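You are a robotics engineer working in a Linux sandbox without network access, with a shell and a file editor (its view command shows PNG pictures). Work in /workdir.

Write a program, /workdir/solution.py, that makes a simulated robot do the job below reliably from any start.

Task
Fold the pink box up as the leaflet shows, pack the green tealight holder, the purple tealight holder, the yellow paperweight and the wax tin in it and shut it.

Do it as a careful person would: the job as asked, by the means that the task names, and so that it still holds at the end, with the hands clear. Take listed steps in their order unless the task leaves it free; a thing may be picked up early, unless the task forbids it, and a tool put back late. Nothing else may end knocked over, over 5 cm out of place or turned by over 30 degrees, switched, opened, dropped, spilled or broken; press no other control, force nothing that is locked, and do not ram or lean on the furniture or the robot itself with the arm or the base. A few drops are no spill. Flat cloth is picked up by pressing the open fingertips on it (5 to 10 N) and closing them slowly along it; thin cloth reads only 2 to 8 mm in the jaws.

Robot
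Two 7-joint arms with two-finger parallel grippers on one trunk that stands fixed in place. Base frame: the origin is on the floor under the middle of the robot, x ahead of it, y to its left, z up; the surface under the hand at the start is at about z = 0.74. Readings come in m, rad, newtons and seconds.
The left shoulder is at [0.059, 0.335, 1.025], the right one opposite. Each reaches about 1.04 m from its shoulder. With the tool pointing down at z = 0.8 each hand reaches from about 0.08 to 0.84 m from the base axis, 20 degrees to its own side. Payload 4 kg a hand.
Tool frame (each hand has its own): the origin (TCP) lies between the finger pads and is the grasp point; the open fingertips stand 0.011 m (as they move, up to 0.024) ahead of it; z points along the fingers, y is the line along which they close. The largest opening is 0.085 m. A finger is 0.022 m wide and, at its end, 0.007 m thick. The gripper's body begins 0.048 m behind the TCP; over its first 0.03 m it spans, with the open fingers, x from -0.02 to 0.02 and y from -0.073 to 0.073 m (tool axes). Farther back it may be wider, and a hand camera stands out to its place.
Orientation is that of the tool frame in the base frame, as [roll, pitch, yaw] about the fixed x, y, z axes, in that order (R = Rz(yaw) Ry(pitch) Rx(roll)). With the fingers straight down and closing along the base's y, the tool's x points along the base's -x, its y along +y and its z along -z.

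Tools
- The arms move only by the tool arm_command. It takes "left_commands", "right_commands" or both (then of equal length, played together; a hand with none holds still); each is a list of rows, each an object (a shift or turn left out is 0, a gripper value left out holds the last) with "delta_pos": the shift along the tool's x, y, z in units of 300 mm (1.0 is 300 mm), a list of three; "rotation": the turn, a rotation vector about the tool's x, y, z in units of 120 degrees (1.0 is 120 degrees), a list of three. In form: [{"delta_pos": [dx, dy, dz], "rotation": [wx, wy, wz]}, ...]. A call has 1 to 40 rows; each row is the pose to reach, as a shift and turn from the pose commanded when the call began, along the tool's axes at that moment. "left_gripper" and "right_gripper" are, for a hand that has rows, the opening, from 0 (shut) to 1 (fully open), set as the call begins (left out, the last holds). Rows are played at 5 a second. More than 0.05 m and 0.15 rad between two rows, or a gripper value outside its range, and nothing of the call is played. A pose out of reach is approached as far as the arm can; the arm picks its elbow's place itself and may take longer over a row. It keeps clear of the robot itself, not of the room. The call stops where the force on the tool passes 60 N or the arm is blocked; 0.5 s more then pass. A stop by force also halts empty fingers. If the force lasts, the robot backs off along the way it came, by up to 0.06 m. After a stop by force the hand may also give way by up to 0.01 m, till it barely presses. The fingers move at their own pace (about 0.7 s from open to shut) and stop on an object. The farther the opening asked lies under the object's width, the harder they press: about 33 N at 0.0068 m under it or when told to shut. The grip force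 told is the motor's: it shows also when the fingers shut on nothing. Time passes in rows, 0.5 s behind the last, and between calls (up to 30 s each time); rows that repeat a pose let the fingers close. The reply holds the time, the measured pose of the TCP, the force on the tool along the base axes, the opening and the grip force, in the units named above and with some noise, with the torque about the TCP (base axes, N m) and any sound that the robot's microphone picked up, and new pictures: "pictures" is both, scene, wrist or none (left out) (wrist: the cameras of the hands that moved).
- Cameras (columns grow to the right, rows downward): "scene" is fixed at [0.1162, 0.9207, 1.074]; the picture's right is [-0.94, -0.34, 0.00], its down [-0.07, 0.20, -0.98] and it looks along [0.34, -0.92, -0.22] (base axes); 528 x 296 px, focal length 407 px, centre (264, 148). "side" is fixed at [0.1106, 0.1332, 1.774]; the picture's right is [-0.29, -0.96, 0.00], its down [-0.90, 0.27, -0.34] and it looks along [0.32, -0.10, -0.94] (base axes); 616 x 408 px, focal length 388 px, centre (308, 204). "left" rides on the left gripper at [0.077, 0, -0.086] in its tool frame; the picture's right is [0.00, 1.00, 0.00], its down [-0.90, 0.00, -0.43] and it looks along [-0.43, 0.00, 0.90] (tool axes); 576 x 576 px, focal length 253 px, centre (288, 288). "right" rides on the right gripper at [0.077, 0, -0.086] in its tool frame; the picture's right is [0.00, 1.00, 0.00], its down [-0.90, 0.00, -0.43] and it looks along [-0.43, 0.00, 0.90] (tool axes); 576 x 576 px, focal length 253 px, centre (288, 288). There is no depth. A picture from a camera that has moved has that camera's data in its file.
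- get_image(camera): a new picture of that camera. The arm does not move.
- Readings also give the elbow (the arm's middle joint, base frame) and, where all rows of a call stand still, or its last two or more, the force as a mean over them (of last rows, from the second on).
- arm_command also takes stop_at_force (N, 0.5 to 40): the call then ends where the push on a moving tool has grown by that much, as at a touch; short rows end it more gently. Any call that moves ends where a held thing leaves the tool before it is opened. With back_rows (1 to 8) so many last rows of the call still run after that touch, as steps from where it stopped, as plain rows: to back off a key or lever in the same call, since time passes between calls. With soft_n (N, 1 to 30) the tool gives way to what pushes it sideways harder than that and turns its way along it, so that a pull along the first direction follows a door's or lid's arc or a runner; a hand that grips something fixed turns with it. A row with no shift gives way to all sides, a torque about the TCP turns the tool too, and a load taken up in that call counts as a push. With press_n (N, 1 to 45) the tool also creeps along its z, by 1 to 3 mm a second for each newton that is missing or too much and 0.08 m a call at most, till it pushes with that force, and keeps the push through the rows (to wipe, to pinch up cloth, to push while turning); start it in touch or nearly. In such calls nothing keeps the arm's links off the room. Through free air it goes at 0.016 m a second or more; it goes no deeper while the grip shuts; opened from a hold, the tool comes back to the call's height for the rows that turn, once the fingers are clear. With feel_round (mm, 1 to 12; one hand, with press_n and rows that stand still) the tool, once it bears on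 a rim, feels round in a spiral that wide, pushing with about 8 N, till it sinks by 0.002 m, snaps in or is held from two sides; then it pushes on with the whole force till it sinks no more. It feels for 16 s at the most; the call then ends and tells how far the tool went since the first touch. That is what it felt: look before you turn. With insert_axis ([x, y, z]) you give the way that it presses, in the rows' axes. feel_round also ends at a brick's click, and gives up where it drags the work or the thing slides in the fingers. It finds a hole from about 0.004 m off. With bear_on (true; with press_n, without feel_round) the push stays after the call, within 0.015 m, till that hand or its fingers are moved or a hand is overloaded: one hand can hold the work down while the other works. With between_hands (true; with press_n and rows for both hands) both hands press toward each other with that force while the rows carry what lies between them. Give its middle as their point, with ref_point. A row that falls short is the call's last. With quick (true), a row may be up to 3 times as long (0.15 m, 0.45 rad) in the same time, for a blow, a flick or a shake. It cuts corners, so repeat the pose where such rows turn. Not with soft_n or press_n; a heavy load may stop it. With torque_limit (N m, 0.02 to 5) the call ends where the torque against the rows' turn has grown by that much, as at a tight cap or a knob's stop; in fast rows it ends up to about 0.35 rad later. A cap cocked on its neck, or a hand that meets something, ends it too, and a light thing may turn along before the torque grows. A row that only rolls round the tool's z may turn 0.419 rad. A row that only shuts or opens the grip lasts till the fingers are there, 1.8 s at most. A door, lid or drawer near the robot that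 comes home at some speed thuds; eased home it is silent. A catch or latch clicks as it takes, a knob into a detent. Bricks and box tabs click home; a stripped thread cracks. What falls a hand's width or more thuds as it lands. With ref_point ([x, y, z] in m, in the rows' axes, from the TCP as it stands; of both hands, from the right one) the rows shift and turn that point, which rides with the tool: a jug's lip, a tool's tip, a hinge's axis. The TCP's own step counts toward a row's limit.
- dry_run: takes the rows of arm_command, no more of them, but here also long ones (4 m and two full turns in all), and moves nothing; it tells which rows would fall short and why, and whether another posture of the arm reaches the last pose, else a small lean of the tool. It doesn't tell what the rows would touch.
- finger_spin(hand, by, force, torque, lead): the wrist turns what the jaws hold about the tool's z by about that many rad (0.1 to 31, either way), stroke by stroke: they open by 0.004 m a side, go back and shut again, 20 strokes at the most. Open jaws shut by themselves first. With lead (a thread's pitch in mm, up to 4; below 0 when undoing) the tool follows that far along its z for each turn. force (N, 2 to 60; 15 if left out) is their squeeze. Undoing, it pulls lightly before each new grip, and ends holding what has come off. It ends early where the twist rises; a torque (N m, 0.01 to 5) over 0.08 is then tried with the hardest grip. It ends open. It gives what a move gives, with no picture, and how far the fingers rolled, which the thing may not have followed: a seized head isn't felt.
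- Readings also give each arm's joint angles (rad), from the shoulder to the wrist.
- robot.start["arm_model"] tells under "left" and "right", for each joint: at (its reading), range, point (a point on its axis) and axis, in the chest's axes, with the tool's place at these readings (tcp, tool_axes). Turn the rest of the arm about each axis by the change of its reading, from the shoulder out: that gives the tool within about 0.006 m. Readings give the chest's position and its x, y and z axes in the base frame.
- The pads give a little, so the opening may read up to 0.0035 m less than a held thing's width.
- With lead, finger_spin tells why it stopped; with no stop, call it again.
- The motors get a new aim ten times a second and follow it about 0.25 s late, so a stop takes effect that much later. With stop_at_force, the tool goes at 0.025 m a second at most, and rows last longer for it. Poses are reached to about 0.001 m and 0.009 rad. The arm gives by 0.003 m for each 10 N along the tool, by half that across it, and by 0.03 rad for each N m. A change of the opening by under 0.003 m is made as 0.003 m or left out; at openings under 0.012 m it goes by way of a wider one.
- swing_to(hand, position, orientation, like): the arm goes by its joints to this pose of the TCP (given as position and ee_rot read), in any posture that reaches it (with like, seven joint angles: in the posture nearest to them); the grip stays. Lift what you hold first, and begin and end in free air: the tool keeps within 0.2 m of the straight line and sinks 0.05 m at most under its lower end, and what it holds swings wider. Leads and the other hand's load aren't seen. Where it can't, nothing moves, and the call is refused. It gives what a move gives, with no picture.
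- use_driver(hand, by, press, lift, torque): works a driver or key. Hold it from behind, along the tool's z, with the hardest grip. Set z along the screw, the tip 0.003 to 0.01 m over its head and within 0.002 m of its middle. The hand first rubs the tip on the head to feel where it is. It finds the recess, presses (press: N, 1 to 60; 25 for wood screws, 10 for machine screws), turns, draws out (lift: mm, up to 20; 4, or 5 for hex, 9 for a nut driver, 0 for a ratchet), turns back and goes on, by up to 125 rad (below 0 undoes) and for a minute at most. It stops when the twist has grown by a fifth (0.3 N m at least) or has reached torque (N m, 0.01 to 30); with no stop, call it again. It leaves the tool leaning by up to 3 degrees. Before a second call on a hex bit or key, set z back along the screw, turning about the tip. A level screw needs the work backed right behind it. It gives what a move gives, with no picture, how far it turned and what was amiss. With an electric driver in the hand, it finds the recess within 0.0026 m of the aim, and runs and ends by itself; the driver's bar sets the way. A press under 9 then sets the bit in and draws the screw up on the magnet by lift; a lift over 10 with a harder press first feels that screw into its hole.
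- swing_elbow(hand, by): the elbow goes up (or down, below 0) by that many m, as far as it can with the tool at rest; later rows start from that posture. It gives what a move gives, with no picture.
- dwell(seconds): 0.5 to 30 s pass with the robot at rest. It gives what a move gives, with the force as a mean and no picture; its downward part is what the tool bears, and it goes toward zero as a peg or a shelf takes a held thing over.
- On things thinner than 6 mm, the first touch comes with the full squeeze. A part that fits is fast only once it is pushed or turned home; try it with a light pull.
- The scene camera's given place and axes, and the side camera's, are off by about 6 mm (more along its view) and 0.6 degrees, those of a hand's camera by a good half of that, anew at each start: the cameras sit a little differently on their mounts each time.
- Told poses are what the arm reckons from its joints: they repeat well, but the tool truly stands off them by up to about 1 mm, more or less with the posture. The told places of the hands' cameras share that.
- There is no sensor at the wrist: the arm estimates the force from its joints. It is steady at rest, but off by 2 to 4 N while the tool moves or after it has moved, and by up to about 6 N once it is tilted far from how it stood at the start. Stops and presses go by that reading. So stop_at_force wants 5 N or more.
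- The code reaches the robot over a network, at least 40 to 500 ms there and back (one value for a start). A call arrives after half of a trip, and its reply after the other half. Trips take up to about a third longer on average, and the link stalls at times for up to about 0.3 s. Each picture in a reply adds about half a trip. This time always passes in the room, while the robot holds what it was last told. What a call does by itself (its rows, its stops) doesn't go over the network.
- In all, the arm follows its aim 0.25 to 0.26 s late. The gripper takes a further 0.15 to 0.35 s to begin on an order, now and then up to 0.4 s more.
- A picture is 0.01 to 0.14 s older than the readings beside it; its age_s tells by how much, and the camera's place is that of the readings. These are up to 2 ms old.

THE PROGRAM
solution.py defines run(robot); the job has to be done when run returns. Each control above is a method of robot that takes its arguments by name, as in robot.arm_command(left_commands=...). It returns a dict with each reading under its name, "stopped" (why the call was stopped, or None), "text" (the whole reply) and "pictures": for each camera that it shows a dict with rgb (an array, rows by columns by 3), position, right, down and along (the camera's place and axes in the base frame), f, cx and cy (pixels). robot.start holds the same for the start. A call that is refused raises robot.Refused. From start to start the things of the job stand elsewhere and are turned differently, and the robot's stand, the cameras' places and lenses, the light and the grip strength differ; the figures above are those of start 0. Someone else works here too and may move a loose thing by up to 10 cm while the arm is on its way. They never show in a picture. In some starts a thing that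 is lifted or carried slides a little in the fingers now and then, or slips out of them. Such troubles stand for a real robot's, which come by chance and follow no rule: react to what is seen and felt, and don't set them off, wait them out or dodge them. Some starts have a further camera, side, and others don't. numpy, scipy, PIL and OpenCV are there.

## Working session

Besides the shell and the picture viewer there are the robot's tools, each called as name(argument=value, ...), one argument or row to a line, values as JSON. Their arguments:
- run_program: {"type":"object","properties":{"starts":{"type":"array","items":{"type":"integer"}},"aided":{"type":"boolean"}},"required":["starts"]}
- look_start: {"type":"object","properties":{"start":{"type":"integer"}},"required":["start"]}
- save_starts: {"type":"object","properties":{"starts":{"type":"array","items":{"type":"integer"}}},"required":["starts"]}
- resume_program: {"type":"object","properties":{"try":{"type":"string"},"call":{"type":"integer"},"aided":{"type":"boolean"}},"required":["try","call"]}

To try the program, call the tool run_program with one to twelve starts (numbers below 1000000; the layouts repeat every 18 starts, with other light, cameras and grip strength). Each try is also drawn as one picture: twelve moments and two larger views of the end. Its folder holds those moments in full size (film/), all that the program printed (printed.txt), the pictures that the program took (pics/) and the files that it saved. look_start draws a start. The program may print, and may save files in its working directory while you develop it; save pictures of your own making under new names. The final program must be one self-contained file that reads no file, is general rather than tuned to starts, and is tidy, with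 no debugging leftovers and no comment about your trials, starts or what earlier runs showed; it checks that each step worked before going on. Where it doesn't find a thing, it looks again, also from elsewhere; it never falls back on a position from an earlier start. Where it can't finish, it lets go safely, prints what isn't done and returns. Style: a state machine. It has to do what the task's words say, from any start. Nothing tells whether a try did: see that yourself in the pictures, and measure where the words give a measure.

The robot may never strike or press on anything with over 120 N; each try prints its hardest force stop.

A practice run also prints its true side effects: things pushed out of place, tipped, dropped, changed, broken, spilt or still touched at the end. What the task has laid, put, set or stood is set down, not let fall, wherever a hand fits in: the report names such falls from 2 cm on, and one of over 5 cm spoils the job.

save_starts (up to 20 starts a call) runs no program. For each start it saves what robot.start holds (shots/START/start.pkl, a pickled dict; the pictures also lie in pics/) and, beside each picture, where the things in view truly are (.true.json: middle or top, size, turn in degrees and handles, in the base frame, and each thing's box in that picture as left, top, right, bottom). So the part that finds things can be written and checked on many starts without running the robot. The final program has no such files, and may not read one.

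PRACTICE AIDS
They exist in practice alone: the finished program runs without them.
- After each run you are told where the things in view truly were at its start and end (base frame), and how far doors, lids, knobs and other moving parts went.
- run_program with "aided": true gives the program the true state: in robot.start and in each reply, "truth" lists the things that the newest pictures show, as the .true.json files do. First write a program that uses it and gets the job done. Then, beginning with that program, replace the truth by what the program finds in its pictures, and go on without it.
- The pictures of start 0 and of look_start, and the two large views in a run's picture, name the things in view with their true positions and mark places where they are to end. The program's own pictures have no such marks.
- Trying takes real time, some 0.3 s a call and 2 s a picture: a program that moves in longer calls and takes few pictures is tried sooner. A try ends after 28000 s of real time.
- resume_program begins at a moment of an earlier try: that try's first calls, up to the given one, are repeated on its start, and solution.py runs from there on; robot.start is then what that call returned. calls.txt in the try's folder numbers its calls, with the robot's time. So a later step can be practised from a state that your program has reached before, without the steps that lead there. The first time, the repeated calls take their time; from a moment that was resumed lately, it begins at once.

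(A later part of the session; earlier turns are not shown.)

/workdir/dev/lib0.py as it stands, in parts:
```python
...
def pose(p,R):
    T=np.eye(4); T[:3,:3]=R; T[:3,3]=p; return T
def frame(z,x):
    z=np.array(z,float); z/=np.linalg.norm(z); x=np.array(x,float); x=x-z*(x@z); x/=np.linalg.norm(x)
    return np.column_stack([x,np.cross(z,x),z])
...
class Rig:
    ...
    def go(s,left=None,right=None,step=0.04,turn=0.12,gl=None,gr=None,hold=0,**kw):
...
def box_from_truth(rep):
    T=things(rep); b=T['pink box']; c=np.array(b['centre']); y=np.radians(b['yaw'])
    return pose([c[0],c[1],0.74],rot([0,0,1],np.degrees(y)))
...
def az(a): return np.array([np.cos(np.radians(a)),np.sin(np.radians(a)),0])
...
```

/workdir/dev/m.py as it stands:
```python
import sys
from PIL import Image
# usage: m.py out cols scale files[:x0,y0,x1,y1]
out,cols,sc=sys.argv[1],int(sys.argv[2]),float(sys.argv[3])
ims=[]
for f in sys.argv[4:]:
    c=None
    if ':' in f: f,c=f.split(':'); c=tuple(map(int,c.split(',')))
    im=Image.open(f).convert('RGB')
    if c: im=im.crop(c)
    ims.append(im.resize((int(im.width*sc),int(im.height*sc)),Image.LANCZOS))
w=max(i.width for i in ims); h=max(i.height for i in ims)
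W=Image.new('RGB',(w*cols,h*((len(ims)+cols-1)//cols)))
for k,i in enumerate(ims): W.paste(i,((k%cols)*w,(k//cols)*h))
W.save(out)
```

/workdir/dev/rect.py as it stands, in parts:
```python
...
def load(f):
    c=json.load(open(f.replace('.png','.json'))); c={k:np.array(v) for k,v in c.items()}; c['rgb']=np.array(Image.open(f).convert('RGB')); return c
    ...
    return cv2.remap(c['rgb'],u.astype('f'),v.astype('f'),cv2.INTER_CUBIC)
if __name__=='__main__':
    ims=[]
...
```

View /workdir/dev/a.png

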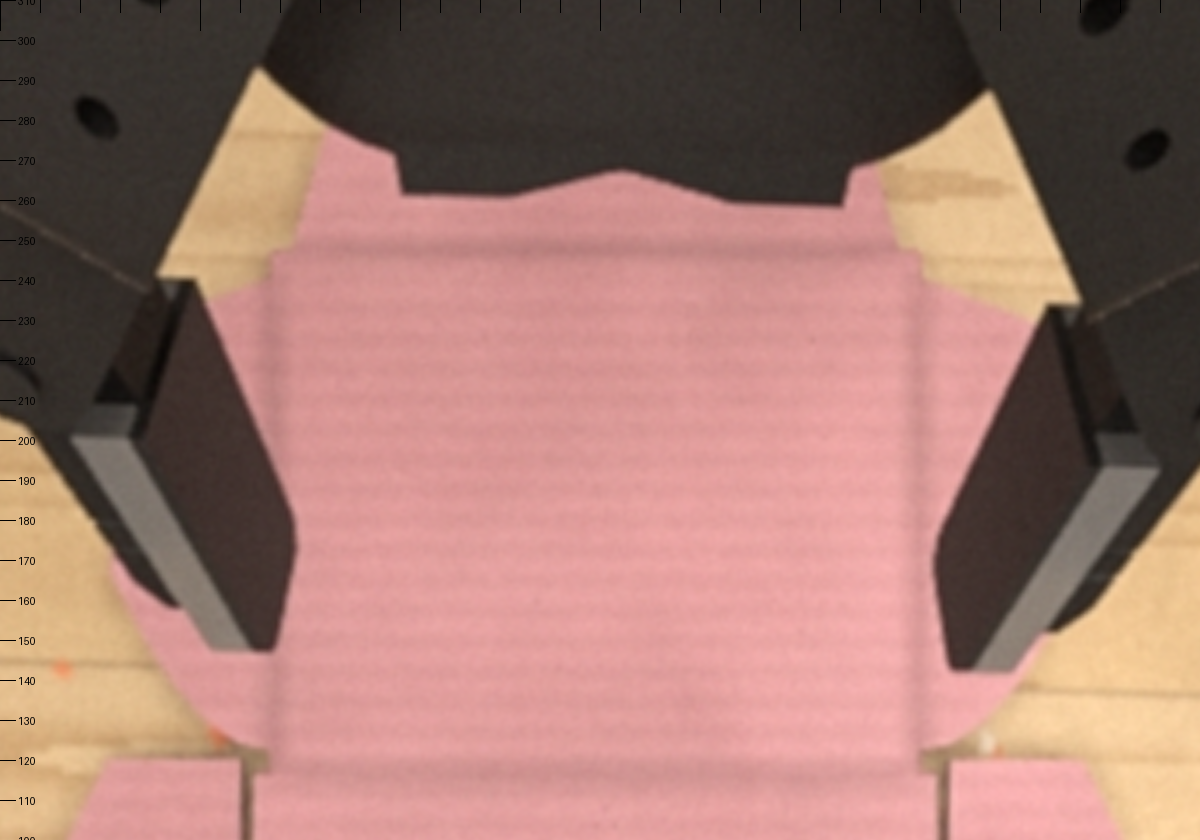

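```bash
cd /workdir && python3 - <<'E'
import pickle,numpy as np
s=pickle.load(open('shots/7/start.pkl','rb'))
print([k for k in s])
for h in ('left','right'):
    m=s['arm_model'][h]
    for k,v in m.items():
        if isinstance(v,list) and isinstance(v[0],dict):
            for j in v: print(h,j)
        else: print(h,k,v)
for i in range(18):
    s=pickle.load(open('shots/%d/start.pkl'%i,'rb')); print(i,s['left_position'],s['left_joint angles'][6],s['right_position'],s['right_joint angles'][6],s['chest position'],s['pictures']['left']['f'],s['pictures']['right']['f']) if i%4==0 else 0
E
```

```text
['stopped', 'text', 't', 'left_position', 'left_ee_rot', 'left_force', 'left_ft_torque', 'left_opening', 'left_finger_force', 'left_joint angles', 'left_elbow', 'right_position', 'right_ee_rot', 'right_force', 'right_ft_torque', 'right_opening', 'right_finger_force', 'right_joint angles', 'right_elbow', 'chest position', 'chest axes', 'pictures', 'arm_model']
left at [-0.51609, 0.47927, -1.03655, 1.5495, 0.41905, 1.35507, 2.57558]
left range [[-3.05433, 3.05433], [-2.19911, 2.19911], [-3.05433, 3.05433], [0.03491, 2.53073], [-3.05433, 3.05433], [-2.04204, 2.04204], [-3.05433, 3.05433]]
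left point [[0.06, 0.33, -0.1284], [0.0573, 0.3347, 0.0], [0.1386, 0.3881, 0.1867], [0.2203, 0.4307, 0.3759], [0.3899, 0.317, 0.3334], [0.4773, 0.2617, 0.3105], [0.477, 0.2618, 0.1431]]
left axis [[0.0, 0.0, -1.0], [-0.4936, 0.8697, 0.0], [0.401, 0.2276, 0.8873], [0.4129, 0.8198, -0.3969], [0.8261, -0.5206, -0.2159], [0.5333, 0.846, 0.0005], [-0.0013, 0.0014, -1.0]]
left slides [False, False, False, False, False, False, False]
left tcp [0.4768, 0.262, 0.001]
left tool_axes [[-1.0, -0.0035, 0.0013], [-0.0035, 1.0, 0.0014], [-0.0013, 0.0014, -1.0]]
right at [-0.11484, 0.54315, -0.77702, 1.32662, 0.37647, 1.42035, 2.49774]
right range [[-3.05433, 3.05433], [-2.19911, 2.19911], [-3.05433, 3.05433], [0.03491, 2.53073], [-3.05433, 3.05433], [-2.04204, 2.04204], [-3.05433, 3.05433]]
right point [[0.06, -0.33, -0.1284], [0.0594, -0.3353, 0.0], [0.1667, -0.3541, 0.1801], [0.2714, -0.3616, 0.3625], [0.4329, -0.233, 0.3335], [0.5165, -0.1699, 0.3175], [0.5164, -0.17, 0.1501]]
right axis [[0.0, 0.0, 1.0], [0.1147, 0.9934, 0.0], [-0.5134, 0.0592, -0.8561], [-0.5146, 0.7771, 0.3624], [-0.7905, -0.5937, 0.1505], [-0.6007, 0.7995, -0.0011], [-0.0002, 0.0012, 1.0]]
right slides [False, False, False, False, False, False, False]
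right tcp [0.5164, -0.1702, 0.008]
right tool_axes [[-1.0, -0.0005, -0.0002], [-0.0005, 1.0, -0.0012], [0.0002, -0.0012, -1.0]]
0 [0.4773, 0.2602, 1.0735] 2.864 [0.4494, -0.0948, 1.0816] 2.48 [-0.0001, -0.0, 1.0247] 253.3 253.3
4 [0.4098, 0.2087, 1.0812] 2.745 [0.4386, -0.1377, 1.0564] 2.464 [0.0001, -0.0, 1.0249] 253.3 253.3
8 [0.4202, 0.1873, 1.0716] 2.613 [0.4852, -0.245, 1.0202] 2.583 [0.0001, -0.0, 1.025] 253.3 253.3
12 [0.4881, 0.2393, 1.0294] 2.33 [0.4705, -0.2723, 1.0694] 2.491 [-0.0001, 0.0, 1.0246] 253.3 253.3
16 [0.5044, 0.2021, 0.9863] 2.539 [0.5115, -0.1846, 0.9832] 2.461 [-0.0001, -0.0001, 1.0248] 253.3 253.3
```

```bash
cd /workdir && cat > dev/e6.py <<'E'
def run(robot):
    g=Rig(robot); B=box_from_truth(robot.start)
    W=lambda p,a: pose(p,frame([0,0,-1],az(a)))
    at=lambda x,y,z: (B@np.array([x/1000,y/1000,z/1000,1]))[:3]
    park={'left':W([0.45,0.42,1.1],180),'right':W([0.45,-0.42,1.1],180)}
    g.go(**park)
    near,far=(-30,150) if B[0,1]>0 else (150,-30)
    for h,s in (('left',1),('right',-1)):
        g.go(**{h:W(at(0,near,200),180)},pictures='wrist',hold=2)
        g.go(**{h:W(at(0,60,230),180+90*s)},pictures='wrist',hold=2)
        g.go(**{h:W(at(0,far,200),180+180*s)},pictures='wrist',hold=2)
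        if h=='left': g.go(**{h:W(at(0,far+25,110),180+180*s)},pictures='wrist',hold=2); g.go(**{h:W(at(0,far,200),180+180*s)})
        g.go(**{h:[W(at(0,60,250),180+90*s),park[h]]})
E
cat dev/lib0.py dev/e6.py > solution.py
```

```text
(no output)
```

run_program(
  starts=[7,3],
  aided=true,
)

```text
start 7: the program ran to its end; ended at 42 s after 11 calls; force stops 0; side effects: none; picture: runs/020_start7/film.png
truly, at the start (base frame, m): pink box middle [0.427, 0.036, 0.741], turned -103.0 degrees; green tealight holder middle [0.514, 0.244, 0.751], turned 124.0 degrees; pink box inside top [0.429, 0.035, 0.743], turned -103.0 degrees; purple tealight holder middle [0.476, -0.268, 0.751], turned -67.0 degrees; yellow paperweight middle [0.383, -0.204, 0.749], turned 157.0 degrees; wax tin middle [0.367, 0.279, 0.749], turned -1.0 degrees; pink box right back ear middle [0.495, -0.094, 0.741], turned to 0.0 degrees (shut 90.0, open 0.0); pink box right lid wing middle [0.59, -0.106, 0.741], turned to 0.0 degrees (shut 90.0, open 0.0); pink box left side middle [0.453, 0.144, 0.741], turned to 0.0 degrees (shut 90.0, open 0.0); pink box left front ear middle [0.358, 0.166, 0.741], turned to -0.0 degrees (shut 90.0, open 0.0); pink box left back ear middle [0.546, 0.122, 0.741], turned to 0.0 degrees (shut 90.0, open 0.0); pink box right side middle [0.402, -0.073, 0.741], turned to 0.0 degrees (shut 90.0, open 0.0); pink box back wall middle [0.521, 0.014, 0.741], turned to -0.0 degrees (shut 90.0, open 0.0); pink box lid middle [0.61, -0.007, 0.741], turned to 0.0 degrees (shut 90.0, open 0.0); pink box left lid wing middle [0.635, 0.09, 0.741], turned to 0.0 degrees (shut 90.0, open 0.0); pink box lid flap middle [0.694, -0.027, 0.741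], turned to 0.0 degrees (shut 90.0, open 0.0)
truly, at the end (base frame, m): pink box middle [0.427, 0.036, 0.741], turned -103.0 degrees; green tealight holder middle [0.514, 0.244, 0.751], turned 124.0 degrees; pink box inside top [0.429, 0.035, 0.743], turned -103.0 degrees; purple tealight holder middle [0.476, -0.268, 0.751], turned -67.0 degrees; yellow paperweight middle [0.383, -0.204, 0.749], turned 157.0 degrees; wax tin middle [0.367, 0.279, 0.749], turned -1.0 degrees; folded teal t-shirt middle [0.396, -0.495, 0.771], turned -89.0 degrees; folded teal t-shirt middle [0.399, -0.49, 0.75], turned -91.0 degrees; white tray middle [0.589, -0.5, 0.749], turned -90.0 degrees; orange jar middle [0.564, -0.655, 0.761], turned -90.0 degrees; purple jar middle [0.324, -0.665, 0.761], turned -90.0 degrees; pink box left front ear middle [0.358, 0.166, 0.741], turned to -0.0 degrees (shut 90.0, open 0.0)
truly, parts that move: pink box right back ear turns from 90 (shut) to 0 (open) degrees: 0 at the start, 0 to 0 on the way, 0 at the end; pink box right lid wing turns from 90 (shut) to 0 (open) degrees: 0 at the start, 0 to 0 on the way, 0 at the end; pink box left side turns from 90 (shut) to 0 (open) degrees: 0 at the start, 0 to 0 on the way, 0 at the end; pink box left front ear turns from 90 (shut) to 0 (open) degrees: -0 at the start, -0 to -0 on the way, -0 at the end; pink box left back ear turns from 90 (shut) to 0 (open) degrees: 0 at the start, 0 to 0 on the way, 0 at the end; pink box right side turns from 90 (shut) to 0 (open) degrees: 0 at the start, 0 to 0 on the way, 0 at the end; pink box back wall turns from 90 (shut) to 0 (open) degrees: -0 at the start, -0 to -0 on the way, -0 at the end; pink box lid turns from 90 (shut) to 0 (open) degrees: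 0 at the start, 0 to 0 on the way, 0 at the end

start 3: the program ran to its end; ended at 41 s after 11 calls; force stops 0; side effects: none; picture: runs/020_start3/film.png
truly, at the start (base frame, m): pink box middle [0.441, 0.016, 0.741], turned -95.0 degrees; green tealight holder middle [0.397, 0.287, 0.751], turned -60.0 degrees; pink box inside top [0.443, 0.015, 0.743], turned -95.0 degrees; purple tealight holder middle [0.4, -0.26, 0.751], turned -172.0 degrees; yellow paperweight middle [0.619, -0.171, 0.749], turned -21.0 degrees; wax tin middle [0.53, 0.224, 0.749], turned -11.0 degrees; pink box left side middle [0.452, 0.126, 0.741], turned to 0.0 degrees (shut 90.0, open 0.0); pink box left back ear middle [0.547, 0.117, 0.741], turned to 0.0 degrees (shut 90.0, open 0.0); pink box right side middle [0.431, -0.095, 0.741], turned to 0.0 degrees (shut 90.0, open 0.0); pink box left front ear middle [0.355, 0.135, 0.741], turned to -0.0 degrees (shut 90.0, open 0.0); pink box right back ear middle [0.526, -0.104, 0.741], turned to 0.0 degrees (shut 90.0, open 0.0); pink box right front ear middle [0.334, -0.086, 0.741], turned to -0.0 degrees (shut 90.0, open 0.0); pink box left lid wing middle [0.64, 0.098, 0.741], turned to 0.0 degrees (shut 90.0, open 0.0); pink box back wall middle [0.537, 0.007, 0.741], turned to -0.0 degrees (shut 90.0, open 0.0); pink box front wall middle [0.345, 0.024, 0.741], turned to -0.0 degrees (shut 90.0, open 0.0); pink box right lid wing middle [0.621, -0.102, 0.741], turned to 0.0 degrees (shut 90.0, open 0.0)
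truly, at the end (base frame, m): pink box middle [0.441, 0.016, 0.741], turned -95.0 degrees; green tealight holder middle [0.397, 0.287, 0.751], turned -60.0 degrees; pink box inside top [0.443, 0.015, 0.743], turned -95.0 degrees; purple tealight holder middle [0.4, -0.26, 0.751], turned -172.0 degrees; yellow paperweight middle [0.619, -0.171, 0.749], turned -21.0 degrees; wax tin middle [0.53, 0.224, 0.749], turned -11.0 degrees; folded teal t-shirt middle [0.396, -0.495, 0.771], turned -89.0 degrees; folded teal t-shirt middle [0.399, -0.49, 0.75], turned -91.0 degrees; white tray middle [0.589, -0.5, 0.749], turned -90.0 degrees; orange jar middle [0.564, -0.655, 0.761], turned -90.0 degrees; purple jar middle [0.324, -0.665, 0.761], turned -90.0 degrees
truly, parts that move: pink box left side turns from 90 (shut) to 0 (open) degrees: 0 at the start, 0 to 0 on the way, 0 at the end; pink box left back ear turns from 90 (shut) to 0 (open) degrees: 0 at the start, 0 to 0 on the way, 0 at the end; pink box right side turns from 90 (shut) to 0 (open) degrees: 0 at the start, 0 to 0 on the way, 0 at the end; pink box left front ear turns from 90 (shut) to 0 (open) degrees: -0 at the start, -0 to -0 on the way, -0 at the end; pink box right back ear turns from 90 (shut) to 0 (open) degrees: 0 at the start, 0 to 0 on the way, 0 at the end; pink box right front ear turns from 90 (shut) to 0 (open) degrees: -0 at the start, -0 to -0 on the way, -0 at the end; pink box left lid wing turns from 90 (shut) to 0 (open) degrees: 0 at the start, 0 to 0 on the way, 0 at the end; pink box back wall turns from 90 (shut) to 0 (open) degrees: -0 at the start, -0 to -0 on the way, -0 at the end
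```

```bash
cd /workdir && python3 dev/m.py dev/a.png 4 0.55 $(ls runs/020_start7/pics/*.png | grep -v 000_) runs/020_start3/pics/005_left.png; grep -A1 "rows" runs/020_start7/log.txt | grep want | cut -c1-150
```

```text
   left want [0.45 0.42 1.1 ] err [ 0.2  0.6 -0.2] rot 0.2 F [-0.1, -0.1, -0.1] q [-1.03, 0.449, -1.255, 1.421, 0.424, 1.573, 2.946]
   left want [0.3978 0.0427 0.94  ] err [-0.1 -0.3  0. ] rot 0.3 F [0.4, -0.2, 0.4] q [0.087, 0.63, -0.993, 1.653, 0.565, 1.176, 1.918]
   left want [0.4855 0.0225 0.97  ] err [ 0.1 -0.5  0.2] rot 0.3 F [1.2, 0.3, -0.2] q [0.321, 0.637, -0.546, 1.302, 0.325, 1.293, 0.7]
   left want [0.5732 0.0023 0.94  ] err [-0.2 -0.4 -0.5] rot 0.2 F [-0.7, 0.1, -0.7] q [0.511, 0.81, -0.133, 0.981, 0.098, 1.358, -0.62]
   left want [ 0.5975 -0.0034  0.85  ] err [ 0.2 -0.2 -0.2] rot 0.2 F [-0.7, -0.5, -0.5] q [0.492, 0.949, -0.148, 0.993, 0.131, 1.21, -0.621]
   left want [0.5732 0.0023 0.94  ] err [-0.5 -1.  -0.4] rot 0.2 F [0.1, 0.9, -0.5] q [0.503, 0.81, -0.155, 0.983, 0.115, 1.358, -0.63]
   left want [0.45 0.42 1.1 ] err [0.5 0.1 0.6] rot 0.4 F [0.3, -0.3, 0.7] q [-0.96, 0.367, -1.063, 1.424, 0.316, 1.531, 3.058]
   right want [0.3978 0.0427 0.94  ] err [ 0.   0.2 -0.1] rot 0.2 F [0.4, -0.6, -1.7] q [0.356, 0.705, -0.857, 1.443, 0.546, 1.241, 1.871]
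   right want [0.4855 0.0225 0.97  ] err [-0.2 -0.3  0.3] rot 0.2 F [-0.3, -2.7, 0.2] q [0.456, 0.679, -0.454, 1.197, 0.286, 1.325, 0.681]
   right want [0.5732 0.0023 0.94  ] err [-0.6  0.   0.2] rot 0.2 F [-1.8, -1.7, 0.6] q [0.543, 0.808, -0.065, 0.976, 0.044, 1.358, -0.597]
   right want [ 0.45 -0.42  1.1 ] err [0.6 0.2 0.8] rot 0.3 F [1.3, -0.7, 1.0] q [-0.958, 0.365, -1.061, 1.424, 0.316, 1.529, 3.054]
```

View /workdir/dev/a.png

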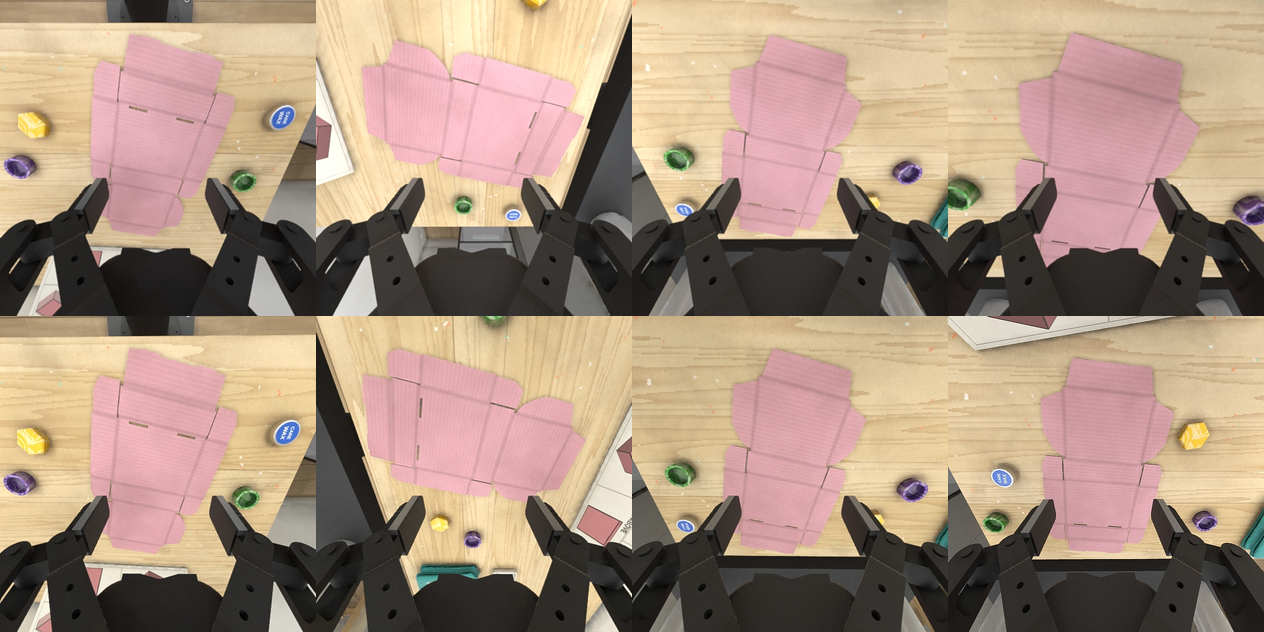

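```bash
cd /workdir && cat > dev/fit0.py <<'E'
import numpy as np, cv2, sys, glob, json
sys.path.insert(0,'dev')
from rect import load
from scipy.spatial.transform import Rotation as Rot
from scipy.optimize import least_squares
from scipy.ndimage import map_coordinates
from PIL import Image, ImageDraw
np.set_printoptions(precision=2,suppress=True,linewidth=200)
def pink(rgb):
    f=rgb.astype(np.float32); return (f[...,0]+f[...,2]-2*f[...,1])
def cam(c,m):
    R=np.column_stack([c['right'],c['down'],c['along']]); return c['position']+R@m[:3]/1000, R@Rot.from_rotvec(np.radians(m[3:])).as_matrix()
def proj(c,m,b,P):
    a=np.radians(b[2]); W=np.stack([b[0]+P[:,0]*np.cos(a)-P[:,1]*np.sin(a),b[1]+P[:,0]*np.sin(a)+P[:,1]*np.cos(a),740+P[:,2]],1)/1000
    p,R=cam(c,m); Q=(W-p)@R; return np.stack([c['cx']-.5+c['f']*Q[:,0]/Q[:,2],c['cy']-.5+c['f']*Q[:,1]/Q[:,2]],1)
def samples(segs):
    P=[];N=[];I=[]
    for k,(a,b) in enumerate(segs):
        for sg in (1,-1):
            A,Bb=np.array(a)*[sg,1],np.array(b)*[sg,1]; L=np.linalg.norm(Bb-A); d=(Bb-A)/L; n=np.array([d[1],-d[0]])*sg
            for t in np.arange(3,L-2.9,3): P.append([*(A+t*d),3]); N.append([*n,0]); I.append((k,t/L))
    return np.array(P),np.array(N),np.array(I)
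def edges(c,m,b,P,N,w):
    u=proj(c,m,b,P); d=proj(c,m,b,P+N)-u; T=np.stack([N[:,1],-N[:,0],N[:,2]],1); t=proj(c,m,b,P+T)-u
    n=np.stack([t[:,1],-t[:,0]],1); n/=np.linalg.norm(n,axis=1)[:,None]; n*=np.sign((n*d).sum(1))[:,None]
    s=np.arange(-w-3,w+3.01,.5); S=u[:,None]+s[None,:,None]*n[:,None]
    v=map_coordinates(c['pk'],[S[...,1],S[...,0]],order=1,cval=np.nan); br=map_coordinates(c['rgb'][...,0].astype('f'),[S[...,1],S[...,0]],order=1)
    g=v[:,:-4]-v[:,4:]; g=np.nan_to_num(g,nan=-99); i=g[:,4:-4].argmax(1)+4; r=np.arange(len(u))
    hi=v[r,i-3]; lo=v[r,np.minimum(i+7,len(s)-1)]
    ww=np.clip(np.stack([g[r,i+k] for k in range(-3,4)],1)-.3*g[r,i][:,None],0,None); off=s[i+2]+.5*(ww*np.arange(-3,4)).sum(1)/(ww.sum(1)+1e-9)
    ok=(hi-lo>35)&(br[r,np.minimum(i+8,len(s)-1)]>110)&(hi>45)
    return u+off[:,None]*n,n,ok,(n*d).sum(1)
def fit(cs,b,segs):
    P,N,I=samples(segs); x=np.r_[b,np.zeros(12)]
    for w in (8,4,2,2):
        E=[edges(c,x[3+6*c['h']:9+6*c['h']],x[:3],P,N,w) for c in cs]
        def res(x,mm=False):
            out=[((e[0]-proj(c,x[3+6*c['h']:9+6*c['h']],x[:3],P))*e[1]).sum(1)[e[2]]/(e[3][e[2]] if mm else 1) for c,e in zip(cs,E)]
            return np.concatenate(out+[x[3:]/np.tile([3.5]*3+[.35]*3,2)])
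        x=least_squares(res,x,loss='soft_l1',f_scale=.5).x
    r=res(x,True)[:-12]; J=np.concatenate([I[e[2]] for e in E])
    return x,r,J
if __name__=='__main__':
    segs=[((0,-174),(33,-174)),((35,-177),(64,-177)),((66,-174),(81,-174)),((81,-174),(83,-127.5)),((88.5,-126.7),(124.2,-126.7)),((124.2,-126.7),(134.2,-106.7)),((134.2,-106.7),(134.2,-68)),((135.8,-68),(135.8,68)),((134.2,68),(134.2,103)),((134.2,103),(124.2,123.2)),((124.2,123.2),(100,123.2)),((100,135),(110,150)),((110,150),(122,175)),((122,180),(122,230)),((122,234),(82,246)),((75,253.6),(65,293.6)),((65,293.6),(0,293.6))]
    ims=[]
    for run,b in (('020_start7',(427,36,-103)),('020_start3',(441,16,-95))):
        cs=[]
        for f in sorted(glob.glob('runs/%s/pics/*.png'%run)):
            if '000_' in f: continue
            c=load(f); c['h']=int('right' in f); c['pk']=cv2.GaussianBlur(pink(c['rgb']),(0,0),.6); cs.append(c)
        x,r,J=fit(cs,b,segs); print(x,len(r),np.median(abs(r)))
        for k in range(len(segs)):
            m=J[:,0]==k; print(k,segs[k],m.sum(),np.polyval(np.polyfit(J[m,1],r[m],1),[0,1]) if m.sum()>5 else '')
        S=4; X,Y=np.meshgrid(np.arange(0,150,1/S),np.arange(310,100,-1/S)); X2,Y2=np.meshgrid(np.arange(0,150,1/S),np.arange(20,-190,-1/S))
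        for c,(X,Y) in ((cs[3],(X,Y)),(cs[0],(X2,Y2))):
            u=proj(c,x[3:9],x[:3],np.stack([X.ravel(),Y.ravel(),0*X.ravel()+3],1)).astype('f').reshape(*X.shape,2); ims.append(cv2.remap(c['rgb'],u[...,0],u[...,1],cv2.INTER_CUBIC))
        break
    im=Image.fromarray(np.hstack(ims)); d=ImageDraw.Draw(im)
    for k,y1 in enumerate((310,20)):
        for xx in range(0,150,10):
            for yy in range(0,210,10): d.point([(k*600+xx*4,yy*4),(k*600+xx*4+1,yy*4)],fill=(0,0,0))
            d.text((k*600+xx*4,0),str(xx),fill=(0,0,0))
        for yy in range(10,210,10): d.text((k*600,yy*4-5),str(y1-yy),fill=(0,0,0))
    im.save('dev/a.png')
E
python3 dev/fit0.py
```

```text
[ 427.88   34.22 -102.75    0.28    2.73   -0.08    0.05    0.06   -0.5     0.32    1.76    5.13    0.17   -0.5    -0.23] 2448 0.7442193312982307
0 ((0, -174), (33, -174)) 120 [-0.09  0.13]
1 ((35, -177), (64, -177)) 96 [ 0.06 -0.08]
2 ((66, -174), (81, -174)) 48 [-0.06 -0.17]
3 ((81, -174), (83, -127.5)) 165 [-0.4   0.52]
4 ((88.5, -126.7), (124.2, -126.7)) 93 [1.16 1.25]
5 ((124.2, -126.7), (134.2, -106.7)) 54 [-0.23 -0.21]
6 ((134.2, -106.7), (134.2, -68)) 110 [-0.81 -0.87]
7 ((135.8, -68), (135.8, 68)) 549 [-0.44 -0.66]
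8 ((134.2, 68), (134.2, 103)) 130 [-0.9  -0.81]
9 ((134.2, 103), (124.2, 123.2)) 78 [-0.25  0.01]
10 ((124.2, 123.2), (100, 123.2)) 80 [0.92 1.96]
11 ((100, 135), (110, 150)) 59 [-0.27  1.31]
12 ((110, 150), (122, 175)) 96 [1.22 1.92]
13 ((122, 180), (122, 230)) 180 [0.7  0.69]
14 ((122, 234), (82, 246)) 144 [-2.54  0.71]
15 ((75, 253.6), (65, 293.6)) 166 [1.74 0.43]
16 ((65, 293.6), (0, 293.6)) 280 [0.23 0.35]
```

View /workdir/dev/a.png

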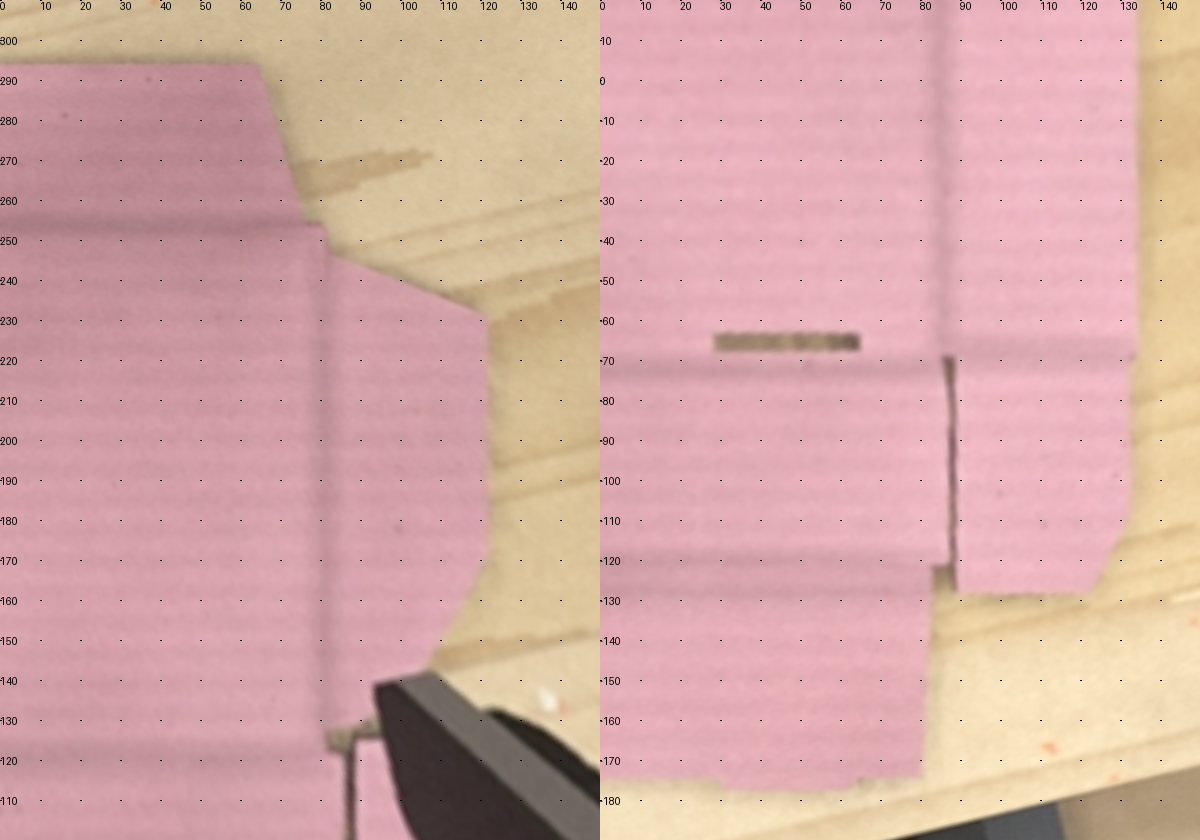

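```bash
cd /workdir && cat > dev/fit1.py <<'E'
from fit0 import *
import fit0
segs=[((0,-174),(30,-174)),((35,-177),(62,-177)),((66,-174),(81,-174)),((80.6,-174),(83.5,-127.5)),((90,-127.9),(123.5,-127.9)),((123.6,-127.9),(133.6,-107.5)),((133.6,-106.7),(133.6,-68)),((135.3,-68),(135.3,68)),((133.6,68),(133.6,103)),((133.6,104),(123.6,124.8)),((123.6,124.8),(104,124.8)),((100,135.5),(111,149)),((111,149),(123,174)),((122.8,176),(122.8,230)),((122.8,231.5),(84,246.2)),((76.8,253.6),(65.4,293.9)),((65,293.9),(0,293.9))]
P,N,I=samples(segs)
def pr(c,m,b,P,ex):
    u=proj(c,m,b,P); r=(u-287.5)/c['f']; return 287.5+c['f']*r*(1+ex[0]/100+ex[1]/100*(r*r).sum(1))[:,None]+ex[2:4]
for run,b in (('020_start7',(427,36,-103)),('020_start3',(441,16,-95))):
    cs=[]
    for f in sorted(glob.glob('runs/%s/pics/*.png'%run)):
        if '000_' in f: continue
        c=load(f); c['h']=int('right' in f); c['pk']=cv2.GaussianBlur(pink(c['rgb']),(0,0),.6); cs.append(c)
    x,r,J=fit(cs,b,segs); print(run,x,np.median(abs(r)))
    E=[edges(c,x[3+6*c['h']:9+6*c['h']],x[:3],P,N,4) for c in cs]
    for name,use,pv in (('base',[0,0,0,0],0),('f',[1,0,0,0],0),('f+k',[1,1,0,0],0),('f+k+c',[1,1,1,1],0),('view',[0,0,0,0],1),('f+k+view',[1,1,0,0],1)):
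        def res(y):
            out=[]
            for i,(c,e) in enumerate(zip(cs,E)):
                h=c['h']; m=y[3+6*h:9+6*h]+pv*y[23+6*i:29+6*i]
                out.append(((e[0]-pr(c,m,y[:3],P,y[15+4*h:19+4*h]*use))*e[1]).sum(1)[e[2]])
            return np.concatenate(out+[y[3:15]/np.tile([3.5]*3+[.35]*3,2),y[15:23]/5,y[23:]/np.tile([.7]*3+[.1]*3,len(cs))])
        s=least_squares(res,np.r_[x,np.zeros(8+6*len(cs))],loss='soft_l1',f_scale=.5); y=s.x
        print(' ',name,'%.3f'%np.median(abs(s.fun[:-20-6*len(cs)])),y[:23])
    print(y[23:].reshape(-1,6))
print(json.load(open(f.replace('.png','.json'))))
E
cd /workdir && PYTHONPATH=dev python3 dev/fit1.py
```

```text
Traceback (most recent call last):
  File "/workdir/dev/fit1.py", line 1, in <module>
    from fit0 import *
  File "/workdir/dev/fit0.py", line 1, in <module>
    import numpy as np, cv2, sys, glob, json
ModuleNotFoundError: No module named 'cv2'
```

```bash
cd /workdir && python3 dev/fit1.py
```

```text
020_start7 [ 427.87   33.94 -102.51    0.31    2.87   -0.24    0.12    0.08   -0.63   -1.42    1.26    4.95    0.11   -0.2    -0.47] 0.6366030550402643
  base 0.525 [ 427.86   33.96 -102.52    0.36    2.89   -0.24    0.12    0.07   -0.62   -1.33    1.29    4.95    0.11   -0.21   -0.46    0.      0.      0.      0.      0.      0.      0.      0.  ]
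  f 0.457 [ 427.93   34.13 -102.62    0.74    2.7     1.8     0.13   -0.     -0.53   -0.76    2.65   12.94    0.46   -0.31   -0.38   -0.8     0.      0.      0.     -2.76    0.      0.      0.  ]
  f+k 0.452 [ 427.91   34.18 -102.65    0.87    2.8     1.76    0.15   -0.03   -0.51   -0.81    2.24   12.92    0.38   -0.3    -0.35   -0.88    0.18   -0.      0.     -2.51   -0.4     0.      0.  ]
  f+k+c 0.432 [ 427.87   34.18 -102.66    1.09    3.28    1.33   -0.03    0.04   -0.49   -0.62    1.31   16.9     0.78   -0.27   -0.36   -0.69   -0.08    0.58    1.28   -3.74   -0.22    0.36   -2.42]
  view 0.128 [ 427.71   34.83 -102.92    0.42    2.64   -0.14    0.01    0.     -0.17   -0.25    2.05    4.98    0.18   -0.41   -0.19    0.      0.     -0.      0.      0.      0.      0.      0.  ]
  f+k+view 0.125 [ 427.7    34.87 -102.94    0.55    2.95    0.89    0.08   -0.02   -0.16   -0.26    2.08    4.64    0.18   -0.42   -0.17   -0.48    0.18   -0.     -0.     -0.03    0.3     0.      0.  ]
[[-0.43  0.27 -0.1  -0.02 -0.02  0.02]
 [-0.2  -0.11 -0.09  0.06  0.    0.  ]
 [ 0.26 -0.02  0.26  0.03  0.03 -0.02]
 [ 0.39 -0.02  0.01 -0.06 -0.01 -0.01]
 [ 0.93  0.01 -0.03  0.01  0.12  0.01]
 [ 0.01 -0.12 -0.32  0.19 -0.02  0.01]
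 [-1.73  0.17  0.9  -0.13 -0.06 -0.04]]
020_start3 [441.55  15.28 -95.11   1.91  -1.54  -1.32   0.02   0.09  -0.09   0.86  -1.27  -2.49   0.72  -0.15  -0.4 ] 0.44216733686765863
  base 0.403 [441.55  15.28 -95.11   1.91  -1.54  -1.32   0.02   0.09  -0.09   0.86  -1.27  -2.49   0.72  -0.15  -0.4    0.     0.     0.     0.     0.     0.     0.     0.  ]
  f 0.319 [441.5   15.32 -95.13   1.93  -1.5    0.08   0.05   0.09  -0.07   0.95  -0.53   2.3    0.92  -0.17  -0.39  -0.53   0.     0.     0.    -1.61   0.     0.     0.  ]
  f+k 0.320 [441.5   15.32 -95.13   1.93  -1.5    0.09   0.05   0.09  -0.07   0.94  -0.58   2.3    0.91  -0.17  -0.39  -0.51  -0.04  -0.    -0.    -1.58  -0.07   0.     0.  ]
  f+k+c 0.299 [441.46  15.26 -95.1    2.01  -0.79  -0.68  -0.14   0.19  -0.08   0.82  -1.33   5.42   1.21  -0.15  -0.42  -0.32  -0.11   0.63   1.62  -2.54   0.1    0.02  -1.89]
  view 0.113 [440.8   15.36 -95.18   1.5   -1.47  -1.15  -0.02   0.17   0.05   0.72  -1.42  -2.39   0.7   -0.16  -0.37  -0.    -0.     0.    -0.    -0.    -0.     0.     0.  ]
  f+k+view 0.103 [440.77  15.37 -95.2    1.63  -1.22  -0.11   0.04   0.15   0.05   0.72  -1.27  -1.98   0.75  -0.17  -0.35  -0.52   0.26   0.    -0.    -0.27   0.28  -0.     0.  ]
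[[-0.31  0.08  0.02  0.14 -0.06 -0.02]
 [-0.09 -0.02 -0.06  0.11  0.05  0.  ]
 [ 0.21 -0.06  0.12 -0.07  0.01 -0.  ]
 [ 0.22 -0.04 -0.08 -0.16 -0.    0.03]
 [ 0.61 -0.17 -0.05  0.04  0.05  0.01]
 [ 0.04  0.1  -0.37  0.04 -0.07 -0.02]
 [-0.69  0.01  0.36 -0.16 -0.   -0.01]]
{'position': [0.6671, 0.0018, 1.0254], 'right': [0.0017, -1.0, 0.0003], 'down': [-0.9028, -0.0014, 0.4301], 'along': [-0.4301, -0.001, -0.9028], 'f': 253.3, 'cx': 288.0, 'cy': 288.0, 'age_s': 0.103}
```

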